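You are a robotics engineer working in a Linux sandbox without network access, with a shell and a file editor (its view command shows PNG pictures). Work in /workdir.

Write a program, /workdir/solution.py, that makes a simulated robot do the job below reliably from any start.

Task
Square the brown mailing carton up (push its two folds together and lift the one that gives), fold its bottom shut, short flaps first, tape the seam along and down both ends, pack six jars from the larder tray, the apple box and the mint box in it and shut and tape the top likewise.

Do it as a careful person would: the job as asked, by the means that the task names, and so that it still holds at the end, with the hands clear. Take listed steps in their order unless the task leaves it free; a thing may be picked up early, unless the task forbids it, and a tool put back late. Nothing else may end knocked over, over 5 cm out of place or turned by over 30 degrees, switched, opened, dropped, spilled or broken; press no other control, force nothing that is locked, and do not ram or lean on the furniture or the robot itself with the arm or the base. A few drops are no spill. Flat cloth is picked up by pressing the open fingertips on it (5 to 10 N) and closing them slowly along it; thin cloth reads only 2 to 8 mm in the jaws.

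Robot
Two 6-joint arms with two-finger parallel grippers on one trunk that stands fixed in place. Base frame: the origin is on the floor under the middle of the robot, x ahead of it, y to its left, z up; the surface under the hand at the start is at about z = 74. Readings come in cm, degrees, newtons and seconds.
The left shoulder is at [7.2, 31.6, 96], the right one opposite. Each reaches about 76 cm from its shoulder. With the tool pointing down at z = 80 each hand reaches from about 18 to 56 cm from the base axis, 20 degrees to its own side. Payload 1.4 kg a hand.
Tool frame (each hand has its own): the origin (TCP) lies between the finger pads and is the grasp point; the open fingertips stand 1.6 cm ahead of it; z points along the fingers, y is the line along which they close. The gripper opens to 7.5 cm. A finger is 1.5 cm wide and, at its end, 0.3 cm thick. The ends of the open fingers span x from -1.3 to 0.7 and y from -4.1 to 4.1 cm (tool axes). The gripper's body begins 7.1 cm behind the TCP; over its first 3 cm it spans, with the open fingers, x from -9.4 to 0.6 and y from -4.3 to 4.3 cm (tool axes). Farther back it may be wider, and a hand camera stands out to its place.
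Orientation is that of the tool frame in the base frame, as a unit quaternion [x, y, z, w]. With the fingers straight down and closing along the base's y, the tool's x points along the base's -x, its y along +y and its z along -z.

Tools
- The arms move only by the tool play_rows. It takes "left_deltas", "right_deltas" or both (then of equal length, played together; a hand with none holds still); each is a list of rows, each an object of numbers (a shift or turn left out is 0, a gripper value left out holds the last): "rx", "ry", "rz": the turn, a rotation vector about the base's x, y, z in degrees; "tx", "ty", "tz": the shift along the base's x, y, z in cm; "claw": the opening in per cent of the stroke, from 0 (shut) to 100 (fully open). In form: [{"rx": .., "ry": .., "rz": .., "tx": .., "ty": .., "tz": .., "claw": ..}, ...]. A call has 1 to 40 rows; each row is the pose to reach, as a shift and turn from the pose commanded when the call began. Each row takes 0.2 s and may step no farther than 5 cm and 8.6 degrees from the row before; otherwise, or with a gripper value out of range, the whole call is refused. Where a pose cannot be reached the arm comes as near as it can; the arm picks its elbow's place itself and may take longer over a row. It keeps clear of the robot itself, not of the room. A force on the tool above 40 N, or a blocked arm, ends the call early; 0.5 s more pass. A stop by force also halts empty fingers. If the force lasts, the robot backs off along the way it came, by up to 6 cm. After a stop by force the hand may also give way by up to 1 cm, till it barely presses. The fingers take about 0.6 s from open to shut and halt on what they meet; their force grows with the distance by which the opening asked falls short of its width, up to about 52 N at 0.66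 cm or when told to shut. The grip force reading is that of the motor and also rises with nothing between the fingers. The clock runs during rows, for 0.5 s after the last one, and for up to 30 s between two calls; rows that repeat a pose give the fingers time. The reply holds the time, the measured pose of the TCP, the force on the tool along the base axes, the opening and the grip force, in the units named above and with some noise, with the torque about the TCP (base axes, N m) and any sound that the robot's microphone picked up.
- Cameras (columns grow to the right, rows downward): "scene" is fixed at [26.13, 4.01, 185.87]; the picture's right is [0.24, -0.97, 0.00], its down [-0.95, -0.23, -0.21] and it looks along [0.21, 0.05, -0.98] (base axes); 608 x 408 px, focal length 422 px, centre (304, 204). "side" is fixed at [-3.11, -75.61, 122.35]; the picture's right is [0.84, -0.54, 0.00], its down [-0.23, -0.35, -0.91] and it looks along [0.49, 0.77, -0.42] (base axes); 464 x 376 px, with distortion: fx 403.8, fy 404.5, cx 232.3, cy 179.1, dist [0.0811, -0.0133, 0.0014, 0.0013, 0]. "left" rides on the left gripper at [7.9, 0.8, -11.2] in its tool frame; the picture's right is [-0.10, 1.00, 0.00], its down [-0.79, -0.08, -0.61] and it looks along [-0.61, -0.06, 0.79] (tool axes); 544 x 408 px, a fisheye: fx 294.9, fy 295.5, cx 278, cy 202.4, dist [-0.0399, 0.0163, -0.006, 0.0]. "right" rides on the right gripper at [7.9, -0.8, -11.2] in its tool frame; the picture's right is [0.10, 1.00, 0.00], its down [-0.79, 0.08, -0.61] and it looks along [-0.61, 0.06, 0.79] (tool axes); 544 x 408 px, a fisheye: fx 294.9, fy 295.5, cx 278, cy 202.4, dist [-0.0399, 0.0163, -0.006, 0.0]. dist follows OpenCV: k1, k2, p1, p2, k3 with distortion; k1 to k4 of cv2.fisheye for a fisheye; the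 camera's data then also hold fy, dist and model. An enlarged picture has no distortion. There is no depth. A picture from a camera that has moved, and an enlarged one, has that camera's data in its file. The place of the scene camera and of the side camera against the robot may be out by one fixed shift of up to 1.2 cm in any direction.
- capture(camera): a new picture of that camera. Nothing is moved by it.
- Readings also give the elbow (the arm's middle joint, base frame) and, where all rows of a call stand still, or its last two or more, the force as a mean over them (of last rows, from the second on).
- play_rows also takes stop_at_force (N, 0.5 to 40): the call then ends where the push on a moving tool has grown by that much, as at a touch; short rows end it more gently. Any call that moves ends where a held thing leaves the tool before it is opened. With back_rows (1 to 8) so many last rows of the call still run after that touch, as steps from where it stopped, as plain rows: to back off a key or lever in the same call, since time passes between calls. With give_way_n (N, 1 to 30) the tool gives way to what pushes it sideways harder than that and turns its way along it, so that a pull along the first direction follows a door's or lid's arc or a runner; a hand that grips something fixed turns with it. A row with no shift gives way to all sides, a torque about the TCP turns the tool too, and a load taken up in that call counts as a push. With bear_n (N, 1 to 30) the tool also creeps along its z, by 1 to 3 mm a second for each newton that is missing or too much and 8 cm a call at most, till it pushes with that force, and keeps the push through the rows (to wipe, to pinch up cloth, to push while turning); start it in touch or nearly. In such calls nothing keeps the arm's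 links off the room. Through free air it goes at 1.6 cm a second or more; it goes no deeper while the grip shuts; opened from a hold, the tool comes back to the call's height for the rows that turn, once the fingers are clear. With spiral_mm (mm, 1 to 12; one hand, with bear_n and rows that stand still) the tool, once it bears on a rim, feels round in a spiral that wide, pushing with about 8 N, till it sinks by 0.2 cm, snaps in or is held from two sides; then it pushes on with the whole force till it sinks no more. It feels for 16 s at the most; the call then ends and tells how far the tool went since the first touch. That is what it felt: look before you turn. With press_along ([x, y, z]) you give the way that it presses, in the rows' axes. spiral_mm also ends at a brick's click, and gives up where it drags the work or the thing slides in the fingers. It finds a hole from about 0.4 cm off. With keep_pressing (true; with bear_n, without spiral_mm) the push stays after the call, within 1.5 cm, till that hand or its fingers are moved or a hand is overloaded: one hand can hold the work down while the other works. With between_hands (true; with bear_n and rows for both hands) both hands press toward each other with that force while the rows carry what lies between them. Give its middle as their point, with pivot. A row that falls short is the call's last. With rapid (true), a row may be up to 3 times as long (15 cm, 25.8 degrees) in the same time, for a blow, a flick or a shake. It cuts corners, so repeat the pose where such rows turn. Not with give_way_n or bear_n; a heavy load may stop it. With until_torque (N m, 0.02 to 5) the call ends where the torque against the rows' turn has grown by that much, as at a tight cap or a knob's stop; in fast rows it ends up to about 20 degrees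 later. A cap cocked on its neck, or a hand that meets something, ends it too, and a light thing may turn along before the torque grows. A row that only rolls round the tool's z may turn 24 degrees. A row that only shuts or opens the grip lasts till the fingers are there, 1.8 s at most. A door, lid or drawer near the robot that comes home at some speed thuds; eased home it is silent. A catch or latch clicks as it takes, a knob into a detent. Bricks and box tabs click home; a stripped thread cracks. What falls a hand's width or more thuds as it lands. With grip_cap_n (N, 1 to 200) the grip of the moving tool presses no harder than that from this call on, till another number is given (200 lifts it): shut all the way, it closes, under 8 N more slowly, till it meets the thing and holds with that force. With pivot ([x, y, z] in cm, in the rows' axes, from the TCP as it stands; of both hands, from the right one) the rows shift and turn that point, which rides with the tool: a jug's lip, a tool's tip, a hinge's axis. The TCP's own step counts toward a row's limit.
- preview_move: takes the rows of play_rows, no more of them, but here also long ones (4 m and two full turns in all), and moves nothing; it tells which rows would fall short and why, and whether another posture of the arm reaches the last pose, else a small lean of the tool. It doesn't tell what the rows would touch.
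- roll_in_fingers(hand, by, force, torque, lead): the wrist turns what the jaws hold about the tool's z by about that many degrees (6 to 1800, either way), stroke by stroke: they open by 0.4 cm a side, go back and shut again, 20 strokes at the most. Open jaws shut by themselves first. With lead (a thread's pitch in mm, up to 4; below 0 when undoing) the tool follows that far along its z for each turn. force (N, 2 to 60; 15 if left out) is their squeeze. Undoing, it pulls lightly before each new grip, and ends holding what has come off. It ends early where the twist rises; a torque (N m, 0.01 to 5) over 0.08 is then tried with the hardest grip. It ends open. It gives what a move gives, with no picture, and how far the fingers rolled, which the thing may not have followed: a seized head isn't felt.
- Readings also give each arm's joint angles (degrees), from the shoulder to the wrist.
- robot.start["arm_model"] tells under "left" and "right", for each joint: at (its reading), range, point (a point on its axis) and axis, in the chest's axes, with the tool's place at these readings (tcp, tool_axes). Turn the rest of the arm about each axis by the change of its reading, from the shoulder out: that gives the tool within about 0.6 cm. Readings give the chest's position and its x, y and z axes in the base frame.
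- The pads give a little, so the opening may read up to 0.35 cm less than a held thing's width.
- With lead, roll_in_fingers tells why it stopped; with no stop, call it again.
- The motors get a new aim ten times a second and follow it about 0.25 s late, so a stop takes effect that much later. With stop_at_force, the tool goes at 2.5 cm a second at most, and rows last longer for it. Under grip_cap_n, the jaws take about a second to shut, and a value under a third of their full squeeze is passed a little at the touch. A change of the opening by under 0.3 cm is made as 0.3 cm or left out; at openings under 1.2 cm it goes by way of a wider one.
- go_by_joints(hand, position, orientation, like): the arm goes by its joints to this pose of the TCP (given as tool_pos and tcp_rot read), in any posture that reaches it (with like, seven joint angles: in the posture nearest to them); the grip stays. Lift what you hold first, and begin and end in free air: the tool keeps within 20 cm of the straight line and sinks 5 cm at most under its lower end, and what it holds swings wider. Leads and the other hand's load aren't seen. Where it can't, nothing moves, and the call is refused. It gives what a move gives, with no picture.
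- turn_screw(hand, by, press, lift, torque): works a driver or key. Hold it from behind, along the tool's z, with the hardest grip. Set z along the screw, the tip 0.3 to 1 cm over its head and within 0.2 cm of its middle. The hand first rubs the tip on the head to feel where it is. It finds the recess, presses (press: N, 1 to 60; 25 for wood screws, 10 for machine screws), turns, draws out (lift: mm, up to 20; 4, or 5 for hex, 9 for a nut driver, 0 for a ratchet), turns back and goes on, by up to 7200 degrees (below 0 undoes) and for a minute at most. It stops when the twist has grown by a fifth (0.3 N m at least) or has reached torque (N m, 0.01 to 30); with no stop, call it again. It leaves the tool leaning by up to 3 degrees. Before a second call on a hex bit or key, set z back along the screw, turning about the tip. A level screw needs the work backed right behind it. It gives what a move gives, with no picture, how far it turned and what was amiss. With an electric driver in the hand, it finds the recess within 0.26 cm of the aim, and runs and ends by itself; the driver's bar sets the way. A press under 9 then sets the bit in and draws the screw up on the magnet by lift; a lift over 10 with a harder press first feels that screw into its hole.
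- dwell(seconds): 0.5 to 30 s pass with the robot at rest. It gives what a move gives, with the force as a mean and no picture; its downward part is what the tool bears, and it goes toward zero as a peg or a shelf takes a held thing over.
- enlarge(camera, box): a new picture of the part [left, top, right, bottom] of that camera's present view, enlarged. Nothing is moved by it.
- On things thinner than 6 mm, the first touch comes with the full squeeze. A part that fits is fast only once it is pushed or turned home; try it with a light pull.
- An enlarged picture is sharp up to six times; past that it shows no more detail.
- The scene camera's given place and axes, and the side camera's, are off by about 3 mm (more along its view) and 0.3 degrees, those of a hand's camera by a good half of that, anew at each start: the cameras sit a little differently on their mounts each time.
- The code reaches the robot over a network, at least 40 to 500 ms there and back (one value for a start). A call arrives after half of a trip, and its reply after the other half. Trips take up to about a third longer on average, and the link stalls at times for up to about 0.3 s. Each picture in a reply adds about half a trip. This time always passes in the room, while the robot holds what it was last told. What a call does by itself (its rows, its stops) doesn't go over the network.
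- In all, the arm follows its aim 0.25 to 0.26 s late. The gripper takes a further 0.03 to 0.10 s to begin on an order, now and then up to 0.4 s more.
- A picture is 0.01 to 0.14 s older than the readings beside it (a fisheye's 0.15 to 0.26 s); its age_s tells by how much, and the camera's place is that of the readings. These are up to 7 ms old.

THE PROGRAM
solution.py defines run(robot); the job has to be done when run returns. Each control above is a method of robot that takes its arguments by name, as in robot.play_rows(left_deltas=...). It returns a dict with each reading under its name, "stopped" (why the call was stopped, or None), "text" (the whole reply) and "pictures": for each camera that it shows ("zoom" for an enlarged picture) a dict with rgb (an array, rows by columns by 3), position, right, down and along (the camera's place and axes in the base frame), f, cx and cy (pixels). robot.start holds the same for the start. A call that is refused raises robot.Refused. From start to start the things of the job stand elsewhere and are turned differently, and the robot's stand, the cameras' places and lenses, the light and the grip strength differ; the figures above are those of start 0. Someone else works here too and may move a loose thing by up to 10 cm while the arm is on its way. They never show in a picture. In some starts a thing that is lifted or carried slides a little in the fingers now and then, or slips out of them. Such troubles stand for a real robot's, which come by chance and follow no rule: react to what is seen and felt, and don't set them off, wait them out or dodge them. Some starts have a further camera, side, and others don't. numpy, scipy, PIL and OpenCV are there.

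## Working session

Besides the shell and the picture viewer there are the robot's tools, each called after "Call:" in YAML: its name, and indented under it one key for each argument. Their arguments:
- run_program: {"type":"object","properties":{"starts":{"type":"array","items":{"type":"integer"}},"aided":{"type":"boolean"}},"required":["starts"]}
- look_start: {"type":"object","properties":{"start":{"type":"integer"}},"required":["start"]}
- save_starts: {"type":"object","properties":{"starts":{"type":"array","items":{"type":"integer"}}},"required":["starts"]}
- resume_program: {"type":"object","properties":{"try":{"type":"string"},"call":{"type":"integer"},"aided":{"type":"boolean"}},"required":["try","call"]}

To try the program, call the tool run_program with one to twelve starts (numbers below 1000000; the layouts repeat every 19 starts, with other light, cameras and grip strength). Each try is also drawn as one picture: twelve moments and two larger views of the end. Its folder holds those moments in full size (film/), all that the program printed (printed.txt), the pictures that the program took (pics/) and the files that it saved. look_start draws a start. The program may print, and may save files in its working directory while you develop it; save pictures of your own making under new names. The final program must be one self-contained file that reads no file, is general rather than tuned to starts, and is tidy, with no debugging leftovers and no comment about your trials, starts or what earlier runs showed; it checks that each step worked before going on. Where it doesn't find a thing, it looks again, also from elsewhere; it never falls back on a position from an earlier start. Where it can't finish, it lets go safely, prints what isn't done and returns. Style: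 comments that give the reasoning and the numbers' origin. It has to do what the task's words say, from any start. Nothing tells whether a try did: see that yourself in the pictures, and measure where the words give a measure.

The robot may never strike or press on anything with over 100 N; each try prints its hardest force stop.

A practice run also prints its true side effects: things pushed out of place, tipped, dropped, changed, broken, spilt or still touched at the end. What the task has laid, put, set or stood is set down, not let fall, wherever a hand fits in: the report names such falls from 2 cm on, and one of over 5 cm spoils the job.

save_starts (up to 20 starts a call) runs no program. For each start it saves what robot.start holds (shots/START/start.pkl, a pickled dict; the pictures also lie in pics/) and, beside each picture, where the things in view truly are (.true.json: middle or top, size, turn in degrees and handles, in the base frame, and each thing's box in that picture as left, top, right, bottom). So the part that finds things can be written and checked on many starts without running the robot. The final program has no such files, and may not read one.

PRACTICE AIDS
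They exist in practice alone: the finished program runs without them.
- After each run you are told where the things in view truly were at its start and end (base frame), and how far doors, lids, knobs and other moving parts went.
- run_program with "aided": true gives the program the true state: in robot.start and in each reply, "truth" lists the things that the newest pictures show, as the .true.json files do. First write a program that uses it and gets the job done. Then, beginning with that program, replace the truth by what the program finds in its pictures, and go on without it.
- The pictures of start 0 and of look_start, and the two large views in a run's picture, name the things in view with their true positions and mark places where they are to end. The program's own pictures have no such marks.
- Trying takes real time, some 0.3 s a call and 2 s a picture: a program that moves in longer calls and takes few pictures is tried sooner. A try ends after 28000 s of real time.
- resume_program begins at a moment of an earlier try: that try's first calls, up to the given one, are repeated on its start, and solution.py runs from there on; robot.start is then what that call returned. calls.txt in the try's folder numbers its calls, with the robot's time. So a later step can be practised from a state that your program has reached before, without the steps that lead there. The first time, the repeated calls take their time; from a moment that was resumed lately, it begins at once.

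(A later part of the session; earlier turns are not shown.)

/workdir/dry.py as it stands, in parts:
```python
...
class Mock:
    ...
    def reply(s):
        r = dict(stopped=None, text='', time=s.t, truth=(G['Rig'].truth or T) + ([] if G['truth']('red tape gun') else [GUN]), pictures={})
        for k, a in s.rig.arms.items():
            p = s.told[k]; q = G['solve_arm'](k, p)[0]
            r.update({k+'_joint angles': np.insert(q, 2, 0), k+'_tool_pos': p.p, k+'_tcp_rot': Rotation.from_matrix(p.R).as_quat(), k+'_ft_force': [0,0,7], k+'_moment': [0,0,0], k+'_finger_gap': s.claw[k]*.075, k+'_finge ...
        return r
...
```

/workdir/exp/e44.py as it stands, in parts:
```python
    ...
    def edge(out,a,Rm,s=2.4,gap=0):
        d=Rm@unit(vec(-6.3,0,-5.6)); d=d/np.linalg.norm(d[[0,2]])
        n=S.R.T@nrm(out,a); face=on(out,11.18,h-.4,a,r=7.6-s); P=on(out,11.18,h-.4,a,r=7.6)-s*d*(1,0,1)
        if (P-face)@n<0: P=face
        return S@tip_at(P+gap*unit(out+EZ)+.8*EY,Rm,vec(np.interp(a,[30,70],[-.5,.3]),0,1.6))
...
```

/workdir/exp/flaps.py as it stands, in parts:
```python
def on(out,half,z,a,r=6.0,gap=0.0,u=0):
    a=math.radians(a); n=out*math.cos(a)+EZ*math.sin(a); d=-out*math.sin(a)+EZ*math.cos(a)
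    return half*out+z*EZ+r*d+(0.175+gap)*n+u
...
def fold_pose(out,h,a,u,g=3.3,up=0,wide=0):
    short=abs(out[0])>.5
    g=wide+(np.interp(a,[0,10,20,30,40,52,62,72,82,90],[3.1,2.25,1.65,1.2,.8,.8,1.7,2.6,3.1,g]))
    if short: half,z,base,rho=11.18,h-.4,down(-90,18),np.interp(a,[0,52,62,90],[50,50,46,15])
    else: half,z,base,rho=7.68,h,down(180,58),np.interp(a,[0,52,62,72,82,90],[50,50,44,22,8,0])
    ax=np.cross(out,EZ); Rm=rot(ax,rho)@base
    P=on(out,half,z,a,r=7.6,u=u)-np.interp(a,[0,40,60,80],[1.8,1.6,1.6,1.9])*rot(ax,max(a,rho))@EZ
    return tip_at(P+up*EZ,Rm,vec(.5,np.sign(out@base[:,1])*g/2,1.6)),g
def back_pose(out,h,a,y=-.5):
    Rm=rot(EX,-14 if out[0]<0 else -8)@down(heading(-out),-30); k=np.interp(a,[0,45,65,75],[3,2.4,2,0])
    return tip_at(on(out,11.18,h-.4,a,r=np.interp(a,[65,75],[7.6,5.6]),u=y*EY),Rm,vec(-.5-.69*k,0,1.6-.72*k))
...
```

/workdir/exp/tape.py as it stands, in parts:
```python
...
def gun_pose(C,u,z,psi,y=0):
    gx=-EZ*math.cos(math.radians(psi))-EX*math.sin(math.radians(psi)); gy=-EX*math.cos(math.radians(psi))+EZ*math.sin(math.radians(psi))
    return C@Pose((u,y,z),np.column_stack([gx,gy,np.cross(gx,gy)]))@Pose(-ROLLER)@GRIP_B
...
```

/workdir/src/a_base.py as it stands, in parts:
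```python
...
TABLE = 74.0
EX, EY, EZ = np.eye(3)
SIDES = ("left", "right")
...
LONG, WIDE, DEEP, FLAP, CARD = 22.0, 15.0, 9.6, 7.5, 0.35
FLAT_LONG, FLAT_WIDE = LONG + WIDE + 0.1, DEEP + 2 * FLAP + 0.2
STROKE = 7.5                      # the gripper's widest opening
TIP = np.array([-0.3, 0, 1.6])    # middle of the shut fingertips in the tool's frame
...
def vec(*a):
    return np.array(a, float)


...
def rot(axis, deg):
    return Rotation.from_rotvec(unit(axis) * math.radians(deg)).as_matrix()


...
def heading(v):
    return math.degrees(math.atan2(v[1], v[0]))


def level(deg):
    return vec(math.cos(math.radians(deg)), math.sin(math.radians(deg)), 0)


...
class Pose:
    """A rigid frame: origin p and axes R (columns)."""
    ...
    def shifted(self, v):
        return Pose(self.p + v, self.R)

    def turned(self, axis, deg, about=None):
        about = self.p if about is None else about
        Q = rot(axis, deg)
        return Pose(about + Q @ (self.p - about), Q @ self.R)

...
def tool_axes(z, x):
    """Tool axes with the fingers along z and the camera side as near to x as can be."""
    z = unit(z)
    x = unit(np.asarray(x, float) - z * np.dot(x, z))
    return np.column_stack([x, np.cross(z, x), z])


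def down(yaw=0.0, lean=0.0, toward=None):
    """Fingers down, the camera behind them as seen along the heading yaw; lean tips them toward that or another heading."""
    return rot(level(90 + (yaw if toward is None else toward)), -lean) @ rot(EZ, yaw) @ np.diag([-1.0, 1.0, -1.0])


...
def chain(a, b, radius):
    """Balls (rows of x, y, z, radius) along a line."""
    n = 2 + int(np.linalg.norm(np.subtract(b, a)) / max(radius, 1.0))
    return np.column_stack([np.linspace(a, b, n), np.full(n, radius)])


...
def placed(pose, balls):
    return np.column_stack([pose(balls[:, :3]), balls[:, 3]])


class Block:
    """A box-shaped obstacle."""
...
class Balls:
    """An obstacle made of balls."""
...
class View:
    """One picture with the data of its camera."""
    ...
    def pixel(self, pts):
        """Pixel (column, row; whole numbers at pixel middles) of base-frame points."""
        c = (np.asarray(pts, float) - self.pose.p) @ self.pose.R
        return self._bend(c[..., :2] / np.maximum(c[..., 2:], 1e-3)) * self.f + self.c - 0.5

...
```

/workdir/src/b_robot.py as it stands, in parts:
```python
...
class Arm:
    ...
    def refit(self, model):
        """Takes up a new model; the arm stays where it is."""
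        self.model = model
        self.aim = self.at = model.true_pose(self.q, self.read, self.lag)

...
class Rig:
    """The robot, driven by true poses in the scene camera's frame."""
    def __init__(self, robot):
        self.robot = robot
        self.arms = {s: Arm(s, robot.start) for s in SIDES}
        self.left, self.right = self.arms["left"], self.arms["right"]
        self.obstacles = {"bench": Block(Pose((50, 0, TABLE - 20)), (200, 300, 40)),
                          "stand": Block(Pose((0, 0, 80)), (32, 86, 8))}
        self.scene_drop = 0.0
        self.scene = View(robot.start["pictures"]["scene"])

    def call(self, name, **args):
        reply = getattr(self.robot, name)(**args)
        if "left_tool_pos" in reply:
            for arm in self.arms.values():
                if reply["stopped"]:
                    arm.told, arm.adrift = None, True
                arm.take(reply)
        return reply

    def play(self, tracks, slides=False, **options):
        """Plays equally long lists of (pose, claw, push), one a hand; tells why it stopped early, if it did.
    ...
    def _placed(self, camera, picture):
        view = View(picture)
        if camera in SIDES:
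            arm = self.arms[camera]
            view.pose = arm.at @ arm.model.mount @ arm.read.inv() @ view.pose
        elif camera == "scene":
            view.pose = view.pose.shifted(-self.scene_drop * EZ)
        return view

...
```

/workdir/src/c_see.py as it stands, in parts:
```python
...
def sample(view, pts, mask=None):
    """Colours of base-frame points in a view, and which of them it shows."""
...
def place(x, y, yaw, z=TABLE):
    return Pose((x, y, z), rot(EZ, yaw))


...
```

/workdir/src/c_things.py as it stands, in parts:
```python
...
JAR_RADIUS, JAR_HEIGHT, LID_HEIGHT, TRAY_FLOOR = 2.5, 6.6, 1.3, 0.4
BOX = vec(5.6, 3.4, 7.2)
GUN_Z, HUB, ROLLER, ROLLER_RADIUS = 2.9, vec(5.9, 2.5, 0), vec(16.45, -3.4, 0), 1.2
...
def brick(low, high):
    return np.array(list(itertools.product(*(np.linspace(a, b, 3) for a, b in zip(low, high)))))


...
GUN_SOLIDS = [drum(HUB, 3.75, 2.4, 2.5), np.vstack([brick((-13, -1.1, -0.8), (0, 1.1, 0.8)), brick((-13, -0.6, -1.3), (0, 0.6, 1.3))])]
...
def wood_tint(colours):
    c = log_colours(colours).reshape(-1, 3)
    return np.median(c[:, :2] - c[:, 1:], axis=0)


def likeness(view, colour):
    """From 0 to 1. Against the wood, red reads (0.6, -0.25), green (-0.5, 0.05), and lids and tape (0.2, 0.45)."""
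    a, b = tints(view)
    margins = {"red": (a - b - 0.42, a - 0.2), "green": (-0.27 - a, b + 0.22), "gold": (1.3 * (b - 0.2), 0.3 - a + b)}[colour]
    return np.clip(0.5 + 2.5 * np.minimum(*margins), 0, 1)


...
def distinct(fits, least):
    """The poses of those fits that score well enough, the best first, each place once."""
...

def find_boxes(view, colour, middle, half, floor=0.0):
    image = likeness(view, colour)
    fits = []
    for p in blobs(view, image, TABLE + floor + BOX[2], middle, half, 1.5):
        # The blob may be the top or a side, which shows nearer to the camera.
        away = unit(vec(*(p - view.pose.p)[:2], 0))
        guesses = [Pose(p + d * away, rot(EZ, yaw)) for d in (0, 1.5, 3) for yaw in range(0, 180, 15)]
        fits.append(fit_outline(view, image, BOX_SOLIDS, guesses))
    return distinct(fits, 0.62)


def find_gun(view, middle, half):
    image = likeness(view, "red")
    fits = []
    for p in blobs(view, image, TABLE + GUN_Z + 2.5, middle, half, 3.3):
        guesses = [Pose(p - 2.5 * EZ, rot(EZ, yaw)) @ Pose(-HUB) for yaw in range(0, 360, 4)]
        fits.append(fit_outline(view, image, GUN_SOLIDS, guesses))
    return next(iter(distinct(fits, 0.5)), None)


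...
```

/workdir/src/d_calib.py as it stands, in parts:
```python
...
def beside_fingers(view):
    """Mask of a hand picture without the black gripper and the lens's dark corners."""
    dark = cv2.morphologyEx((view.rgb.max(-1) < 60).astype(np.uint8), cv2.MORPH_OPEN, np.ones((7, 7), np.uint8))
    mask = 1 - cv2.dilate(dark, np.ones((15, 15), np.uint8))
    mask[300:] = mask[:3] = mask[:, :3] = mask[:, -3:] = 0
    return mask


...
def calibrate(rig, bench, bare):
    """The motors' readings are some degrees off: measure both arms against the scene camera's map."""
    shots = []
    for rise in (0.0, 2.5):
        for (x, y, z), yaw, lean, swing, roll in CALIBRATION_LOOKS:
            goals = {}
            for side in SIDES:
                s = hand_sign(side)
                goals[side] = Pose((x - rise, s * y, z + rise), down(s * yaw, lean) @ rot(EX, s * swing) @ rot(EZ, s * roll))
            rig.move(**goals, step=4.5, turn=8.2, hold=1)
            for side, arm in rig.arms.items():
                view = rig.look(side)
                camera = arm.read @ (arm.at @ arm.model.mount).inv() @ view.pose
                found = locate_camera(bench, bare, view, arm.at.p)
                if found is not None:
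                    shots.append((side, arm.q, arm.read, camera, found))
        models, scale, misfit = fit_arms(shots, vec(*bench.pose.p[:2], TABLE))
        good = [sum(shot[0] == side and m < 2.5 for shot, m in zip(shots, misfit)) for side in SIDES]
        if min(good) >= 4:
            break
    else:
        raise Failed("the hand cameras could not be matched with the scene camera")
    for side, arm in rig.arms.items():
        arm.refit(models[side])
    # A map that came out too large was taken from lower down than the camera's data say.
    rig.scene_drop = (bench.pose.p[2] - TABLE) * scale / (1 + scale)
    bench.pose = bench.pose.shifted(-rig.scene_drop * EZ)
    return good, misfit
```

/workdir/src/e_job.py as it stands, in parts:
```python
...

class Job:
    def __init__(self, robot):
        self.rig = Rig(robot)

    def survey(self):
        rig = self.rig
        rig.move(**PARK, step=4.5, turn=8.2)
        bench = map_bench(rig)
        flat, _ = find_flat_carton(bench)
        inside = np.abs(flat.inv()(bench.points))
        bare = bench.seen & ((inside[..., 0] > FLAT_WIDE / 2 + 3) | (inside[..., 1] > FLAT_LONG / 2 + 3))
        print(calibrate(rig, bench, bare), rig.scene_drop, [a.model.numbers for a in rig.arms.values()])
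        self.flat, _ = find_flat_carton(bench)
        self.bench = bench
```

```bash
cd /workdir
python3 - <<'E'
s=open('src/c_things.py').read()
s=s.replace('''def find_boxes(view, colour, middle, half, floor=0.0):
    image = likeness(view, colour)
    fits = []
''','''def find_boxes(view, colour, middle, half, floor=0.0, gun=None):
    image, fits = likeness(view, colour), []
    for solid in GUN_SOLIDS if gun else ():
        # The gun is as red as the apple box.
        grown = solid + 0.5 * np.sign(solid - solid.mean(0))
        cv2.fillConvexPoly(image, cv2.convexHull(np.clip(view.pixel(gun(grown)), -9999, 9999).astype(np.int32)), 0)
''').replace("return distinct(fits, 0.62)","return distinct(fits, 0.36)").replace("iter(distinct(fits, 0.5))","iter(distinct(fits, 0.42))")
open('src/c_things.py','w').write(s)

s=open('src/b_robot.py').read()
s=s.replace("        self.scene_drop = 0.0\n","        self.scene_drop, self.wood = 0.0, {}\n")
s=s.replace("        view = View(picture)\n","        view = View(picture)\n        view.wood = self.wood.get(camera)\n")
s=s.replace('''        return reply

    def play(''','''        self.heard += " ".join(re.findall(r"heard:(.*)", reply.get("text", "")))
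        return reply

    def play(''')
s=s.replace("self.scene_drop, self.wood = 0.0, {}",'self.scene_drop, self.wood, self.heard = 0.0, {}, ""')
open('src/b_robot.py','w').write(s)

s=open('src/d_calib.py').read()
s=s.replace("    shots = []\n    for rise","    shots, wood = [], {s: [] for s in SIDES}\n    for rise")
s=s.replace("""                    shots.append((side, arm.q, arm.read, camera, found))
""","""                    shots.append((side, arm.q, arm.read, camera, found))
                    points = bench.points[bare][::40]
                    colours, seen = sample(view, points, beside_fingers(view))
                    wood[side].append(bench.wood + wood_tint(colours[seen]) - wood_tint(sample(bench, points[seen])[0]))
""")
s=s.replace("        arm.refit(models[side])\n","        arm.refit(models[side])\n        rig.wood[side] = np.median(wood[side], axis=0)\n")
s=s.replace("    return good, misfit\n","")
open('src/d_calib.py','w').write(s)
E
git init -q 2>/dev/null; cp src/e_job.py exp/old_e_job.py
cat > src/e_world.py <<'E'


# ------------------------------------------------------- things and their holds

def tip_at(point, R, tip=TIP):
    """The tool pose with these axes that puts a point of the fingers at a place."""
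    return Pose(point - R @ tip, R)


def claw_for(gap):
    return 100 * min(gap, STROKE) / STROKE


class Thing:
    """A loose thing: where it is, its shape as balls, its weight (N) and where that acts, and its width in the jaws."""

    def __init__(self, name, pose, balls, weight, middle, width):
        self.name, self.pose, self.balls, self.weight, self.middle, self.width = name, pose, balls, weight, middle, width

    def distance(self, balls):
        return Balls(placed(self.pose, self.balls)).distance(balls)


def ring(middle, radius, n, size):
    return np.array([[*(middle + radius * level(360 * k / n)), size] for k in range(n)])


JAR_BALLS = np.vstack([ring(vec(0, 0, z), JAR_RADIUS - 0.8, 8, 0.8) for z in (-0.8, -5.8)] + [chain((0, 0, -2.5), (0, 0, -4.1), JAR_RADIUS)])
BOX_BALLS = np.column_stack([brick(BOX * (-0.5, -0.5, -1) + 0.7, BOX * (0.5, 0.5, 0) - 0.7), np.full(27, 0.85)])
GUN_BALLS = np.vstack([ring(HUB + z * EZ, 4.0, 14, 1.35) for z in (-1.5, 1.3)] + [
    chain((-12, 0, 0), (0, 0, 0), 1.3), chain(ROLLER - 1.7 * EZ, ROLLER + 1.7 * EZ, ROLLER_RADIUS),
    chain((15.5, 0, -2), (15.5, 0, 2), 0.9), chain((16, -3, -2.2), (1, -2, -2.2), 0.7),
    chain((15.5, 0, -2.2), (9, 2, -2.2), 0.7), chain((-0.6, 0, -2.2), (-0.6, 3.4, -2.2), 0.7)])

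# The carton's frame lies under its middle, z toward the flaps that are worked on, x toward the left arm.
# The flaps are named by the way they face; FIRST and SECOND are the long ones in the order of folding.
NEAR, FAR, FIRST, SECOND = range(4)
FACING = (EX, -EX, -EY, EY)
HALF_LONG, HALF_WIDE, HINGE_TO_EDGE = (LONG + CARD) / 2, (WIDE + CARD) / 2, 7.6
# Height of the long flaps' hinges with the carton on its open flaps, and on its shut bottom; the short ones' lie 0.4 lower.
ON_FLAPS, ON_BOTTOM, FLOOR = 17.2, 10.3, 1.0


def flap_frame(flap, height, angle):
    """At the middle of a flap's hinge: x out of its outer face, z toward its free edge. Upright is 0 degrees, shut 90."""
    out, short = FACING[flap], flap in (NEAR, FAR)
    along = np.cross(EZ, out)
    hinge = out * (HALF_LONG if short else HALF_WIDE) + (height - 0.4 * short) * EZ
    return Pose(hinge, np.column_stack([out, along, EZ])).turned(along, -angle)


def on_flap(flap, height, angle, radius, shift=0.0):
    return flap_frame(flap, height, angle)(CARD / 2, 0, radius) + shift


class Carton:
    """The squared carton."""

    def __init__(self, pose, height, angles=(0, 0, 0, 0)):
        self.pose, self.height, self.angles = pose, height, list(angles)

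    def flaps(self):
        """Each flap's frame and half width."""
        return [(flap_frame(k, self.height, a), 7.2 if k in (NEAR, FAR) else LONG / 2) for k, a in enumerate(self.angles)]

    def distance(self, balls):
        body = Block(self.pose @ Pose((0, 0, self.height / 2)), (LONG + 2 * CARD, WIDE + 2 * CARD, self.height))
        flaps = [Block(self.pose @ frame @ Pose((0, 0, HINGE_TO_EDGE / 2)), (CARD, 2 * half, HINGE_TO_EDGE)) for frame, half in self.flaps()]
        return min(b.distance(balls) for b in [body] + flaps)


def flat_block(flat):
    return Block(flat @ Pose((0, 0, 0.55)), (FLAT_WIDE, FLAT_LONG, 1.1))


# Squaring, in the flat carton's frame. The lower long wall stays on the bench; the short wall to its right swings up.
LEFT_STOP, RIGHT_LIFT = vec(-0.3, -0.3, 1.6), vec(-0.3, -STROKE / 2, 1.6)
SWING_Y = FLAT_LONG / 2 - LONG


def left_stop(apart=0.0, rise=0.0):
    """The shut left fingers stand on the bench at the left fold, leaning out so that the wall can rise past them."""
    return tip_at(vec(-2, FLAT_LONG / 2 + apart, 0.33 + rise), rot(EX, -30) @ down(), LEFT_STOP)


def right_lift(angle, apart=0.0, rise=0.0):
    """The outer right finger's inner face on the right fold, with the short wall raised to this angle."""
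    fold = vec(-2, SWING_Y, 0.23 + rise) + rot(EX, -angle) @ vec(0, -WIDE, 0) - apart * EY
    return tip_at(fold, rot(EX, 14 + angle / 6) @ down(), RIGHT_LIFT)


def right_straddle(angle, lean=12, drop=1.45):
    """The right hand astride the upper right corner: one finger beside the short wall, the other on top of the carton."""
    a = math.radians(angle)
    corner = vec(-2, SWING_Y - WIDE * math.cos(a), 0.7 + WIDE * math.sin(a))
    point = corner + vec(0, drop / math.tan(a) - CARD / math.sin(a), -drop)
    return tip_at(point, rot(EY, -22) @ rot(EX, lean) @ down(), RIGHT_LIFT)


def lying_pose(flat):
    """The squared carton as it lies where the flat one was, its bottom flaps toward the robot."""
    return flat @ Pose((FLAT_WIDE / 2, SWING_Y + LONG / 2, WIDE / 2 + CARD), np.column_stack([EY, -EZ, -EX]))


def flap_hold(slant, bend):
    """The left hand on the upper long flap. It comes in at a slant and bends the flap out, as a level wrist is out of reach."""
    hold = Pose((0.5, -HALF_WIDE, ON_FLAPS + 5.9), tool_axes(rot(EY, slant) @ -EZ, EX))
    return hold.turned(EX, bend, vec(0, -HALF_WIDE, ON_FLAPS))


def raising(lying, standing, slant):
    """The left hand's way from the lying carton to the standing one, which keeps 2 cm above the bench."""
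    middle, hull = vec(0, 0, FLAT_WIDE / 2), brick((-11, -7.85, 0), (11, 7.85, FLAT_WIDE))
    turn, path = heading(standing.R[:, 0]) - heading(lying.R[:, 0]), []
    for t in np.linspace(0, 1, 13):
        R = rot(EZ, t * turn) @ lying.R @ rot(EX, 90 * t)
        pose = tip_at((1 - t) * lying(middle) + t * standing(middle), R, middle)
        path.append(pose.shifted((TABLE + 2 * min(1, 8 * t) - pose(hull)[:, 2].min()) * EZ) @ flap_hold(slant, 18 - 8 * t))
    return path


# Folding, in the carton's frame. The empty carton weighs 1 N and a flap resists with 3 to 4 N, so every
# push on a flap has to point mostly downward, or the carton slides or tips.
TIP_EDGE = vec(0.3, 0, 1.6)
FORK_X = {FIRST: 8.2, SECOND: 6.5}


def short_fold(flap, height, angle):
    """The nearly level backs of the shut right fingers on a short flap's edge; late in the fold, their tips on its face."""
    R = rot(EX, -14 if flap == FAR else -8) @ down(heading(-FACING[flap]), -30)
    up_the_back = np.interp(angle, [0, 45, 65, 75], [3, 2.4, 2, 0])
    point = on_flap(flap, height, angle, np.interp(angle, [65, 75], [HINGE_TO_EDGE, 5.6]), -0.5 * EY)
    return tip_at(point, R, vec(-0.5, 0, 1.6) + up_the_back * vec(-0.69, 0, -0.72))


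def bar(height, rise):
    """The right hand laid on its back: fingertips and heel, 11 cm apart, hold both short flaps down."""
    return tip_at(vec(5.8, 2.8, height - 0.22 + rise), rot(EX, -2 * max(rise - 2, 0)) @ down(180, -35), vec(-0.5, 0, 1.6))


def fork(flap, height, angle, wider=0.0):
    """The left hand astride a long flap, and its opening. The outer pad bears on the edge, where it does not slip,
    and the inner fingertip keeps it there; then the hand stands up and opens, so that both tips end on the lid."""
    out = FACING[flap]
    axis = np.cross(out, EZ)
    if flap == FIRST:
        gap = np.interp(angle, [0, 10, 20, 30, 40, 52, 62, 72, 82, 90], [3.1, 2.25, 1.65, 1.2, 0.8, 0.8, 1.7, 2.6, 3.1, 3.3])
    else:
        gap = np.interp(angle, [0, 20, 40, 52, 62, 72, 90], [3.6, 2.6, 2.0, 2.0, 3.4, 4.8, 4.8])
    roll = np.interp(angle, [0, 52, 62, 72, 82, 90], [50, 50, 44, 22, 8, 0])
    R = rot(axis, roll) @ down(180, 58)
    depth = np.interp(angle, [0, 40, 60, 80], [1.8, 1.6, 1.6, 1.9])
    point = on_flap(flap, height, angle, HINGE_TO_EDGE, FORK_X[flap] * EX) - depth * rot(axis, max(angle, roll)) @ EZ
    return tip_at(point, R, vec(0.5, np.sign(out @ R[:, 1]) * (gap + wider) / 2, 1.6)), gap + wider


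def pin(height):
    """The shut right fingers on the first long flap."""
    return tip_at(on_flap(FIRST, height, 90, 5.8, -2 * EX), down(-90, 18), TIP_EDGE)


def corner_hold(height):
    """The left fingers on the lid's near corner, leaning away from the gun."""
    return tip_at(vec(9, -5.8, height + 0.25), rot(level(230), -50) @ down(185), TIP_EDGE)


# The gun can be reached where it lies only with the camera toward the handle's end, and can tape only with it over the roll.
CARRY_GRIPS = [Pose((-3.4, 0, -0.7), down(0, lean)) for lean in (25, 12, 38)]
TAPE_GRIP = Pose((-1.6, 0, -0.7), down(180))


def gun_at(height, x, z, pitch, y=0.0):
    """The gun in the carton's frame, by its roller's place over the lid; at no pitch it hangs straight down."""
    R = rot(EY, pitch) @ np.column_stack([-EZ, -EX, EY])
    return tip_at(vec(x, y, height + 0.25 + z), R, ROLLER)


def pinch(side, point, facing, roll=0.0):
    """A shut hand's tips on an end wall. The right hand comes from the side, since it cannot reach round the far end."""
    R = down(facing + 180, 65) @ rot(EZ, 85 - roll) if side == "left" else down(facing - 43, 65) @ rot(EZ, 35)
    return tip_at(point, R, vec(0, 0, 1.6))


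# Places in the carton (x, y, the hand's heading, its lean toward the camera): six jars, then the boxes. They come from a
# search that keeps the hand off the flaps and leaves 0.8 cm between each new thing and those packed before it.
SLOTS = ((8.0, 4.5, 225, 11), (3.3, -4.7, 122, 9), (8.2, -1.6, 184, 5), (2.8, 1.9, 235, -12), (-1.9, -2.1, 117, -15),
         (-2.6, 4.7, 247, -1), (-7.9, -2.9, 360, 12), (-7.6, 2.8, 308, 5))


def top_grip(yaw, lean):
    """The pads on the upper 1.8 cm of a jar or box."""
    return tip_at(vec(0, 0, -0.7), down(yaw, -lean), vec(-0.3, 0, 0.5))


def slot_pose(slot, tall):
    return Pose((*slot[:2], FLOOR + tall), rot(EZ, slot[2]))
E
rm src/e_job.py
cat > k.py <<'E'
exec(open('off.py').read())
new=dict(globals()); exec(open('exp/flaps.py').read().replace('def on(','def on(')); exec(open('exp/tape.py').read())
h=17.2
for a in (0,30,70,90):
    print(a,*['%.2f %.1f|'%p.gap(q) for p,q in ((short_fold(FAR,h,a),back_pose(-EX,h,a)),(short_fold(NEAR,h,a),back_pose(EX,h,a)),(fork(FIRST,h,a)[0],fold_pose(-EY,h,a,8.2*EX)[0]),(fork(SECOND,h,a)[0],fold_pose(EY,h,a,6.5*EX,4.8)[0]),(gun_at(h,3,1,a,.3)@TAPE_GRIP,gun_pose(Pose((0,0,h+.25)),3,1,a,.3)))], right_lift(a)(RIGHT_LIFT), vec(-2,-3.5-15*math.cos(math.radians(a)),.23+15*math.sin(math.radians(a))))
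T=Pose((0,7.5,0)); box=T@Pose((0,0,7.85),np.column_stack([EY,EZ,EX])); hold=Pose((0.5,7.68,-12.3+1.5),tool_axes(rot(EY,-42)@EZ,EX))
print((box@hold.turned(EX,18,vec(0,7.68,-4.8))).gap(lying_pose(Pose())@flap_hold(42,18)))
E
sed -i "s/^class Job/class Job/" src/dev.py; echo 'class Job: pass' > src/f_job.py; python3 k.py
```

```text
0 0.00 0.0| 0.00 0.0| 0.01 0.0| 0.25 0.0| 0.00 0.0| [ -2.   -18.45   0.23] [ -2.   -18.5    0.23]
30 0.00 0.0| 0.00 0.0| 0.00 0.0| 0.55 0.0| 0.00 0.0| [ -2.   -16.44   7.73] [ -2.   -16.49   7.73]
70 0.00 0.0| 0.00 0.0| 0.01 0.0| 1.05 0.0| 0.00 0.0| [-2.   -8.58 14.33] [-2.   -8.63 14.33]
90 0.00 0.0| 0.00 0.0| 0.00 0.0| 0.00 0.0| 0.00 0.0| [-2.   -3.45 15.23] [-2.   -3.5  15.23]
(np.float64(0.1132873205366547), np.float64(0.0))
```

```bash
cd /workdir && ls && wc -l src/*.py dev.py exp/*.py | tail -50
```

```text
__pycache__
build.sh
dry.py
exp
fit.py
fit2.py
k.py
last.sh
m0.png
m12.png
m16.png
m4.png
m8.png
mont.py
off.py
p1.txt
p2.txt
pack_search.py
pics
reg.py
reg12.pkl
reg18.pkl
reg2.py
reg6.pkl
runs
shots
solution.py
src
st.py
start0
v.png
v2.png
    23 exp/e16.py
    23 exp/e17.py
    44 exp/e18.py
    44 exp/e19.py
    27 exp/e2.py
    46 exp/e20.py
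    52 exp/e21.py
    52 exp/e22.py
    52 exp/e23.py
    56 exp/e24.py
    13 exp/e25.py
    56 exp/e26.py
    48 exp/e27.py
    51 exp/e28.py
    47 exp/e29.py
     7 exp/e3.py
    79 exp/e30.py
    29 exp/e30_.py
    63 exp/e31.py
    68 exp/e32.py
    32 exp/e33.py
    24 exp/e34.py
    51 exp/e35.py
    24 exp/e4.py
   102 exp/e41.py
    22 exp/e41_.py
    98 exp/e42.py
    42 exp/e42_.py
    44 exp/e42d_.py
    34 exp/e44.py
    30 exp/e5.py
   110 exp/e50.py
    20 exp/e50_.py
   118 exp/e51.py
    28 exp/e51_.py
   168 exp/e52.py
    14 exp/e52_.py
   190 exp/e53.py
     7 exp/e53_.py
    21 exp/e54.py
    33 exp/e6.py
    34 exp/e7.py
    32 exp/e8.py
    51 exp/e9.py
    80 exp/flaps.py
    80 exp/flaps49.py
    29 exp/flip.py
    26 exp/old_e_job.py
    74 exp/tape.py
  3997 total
```

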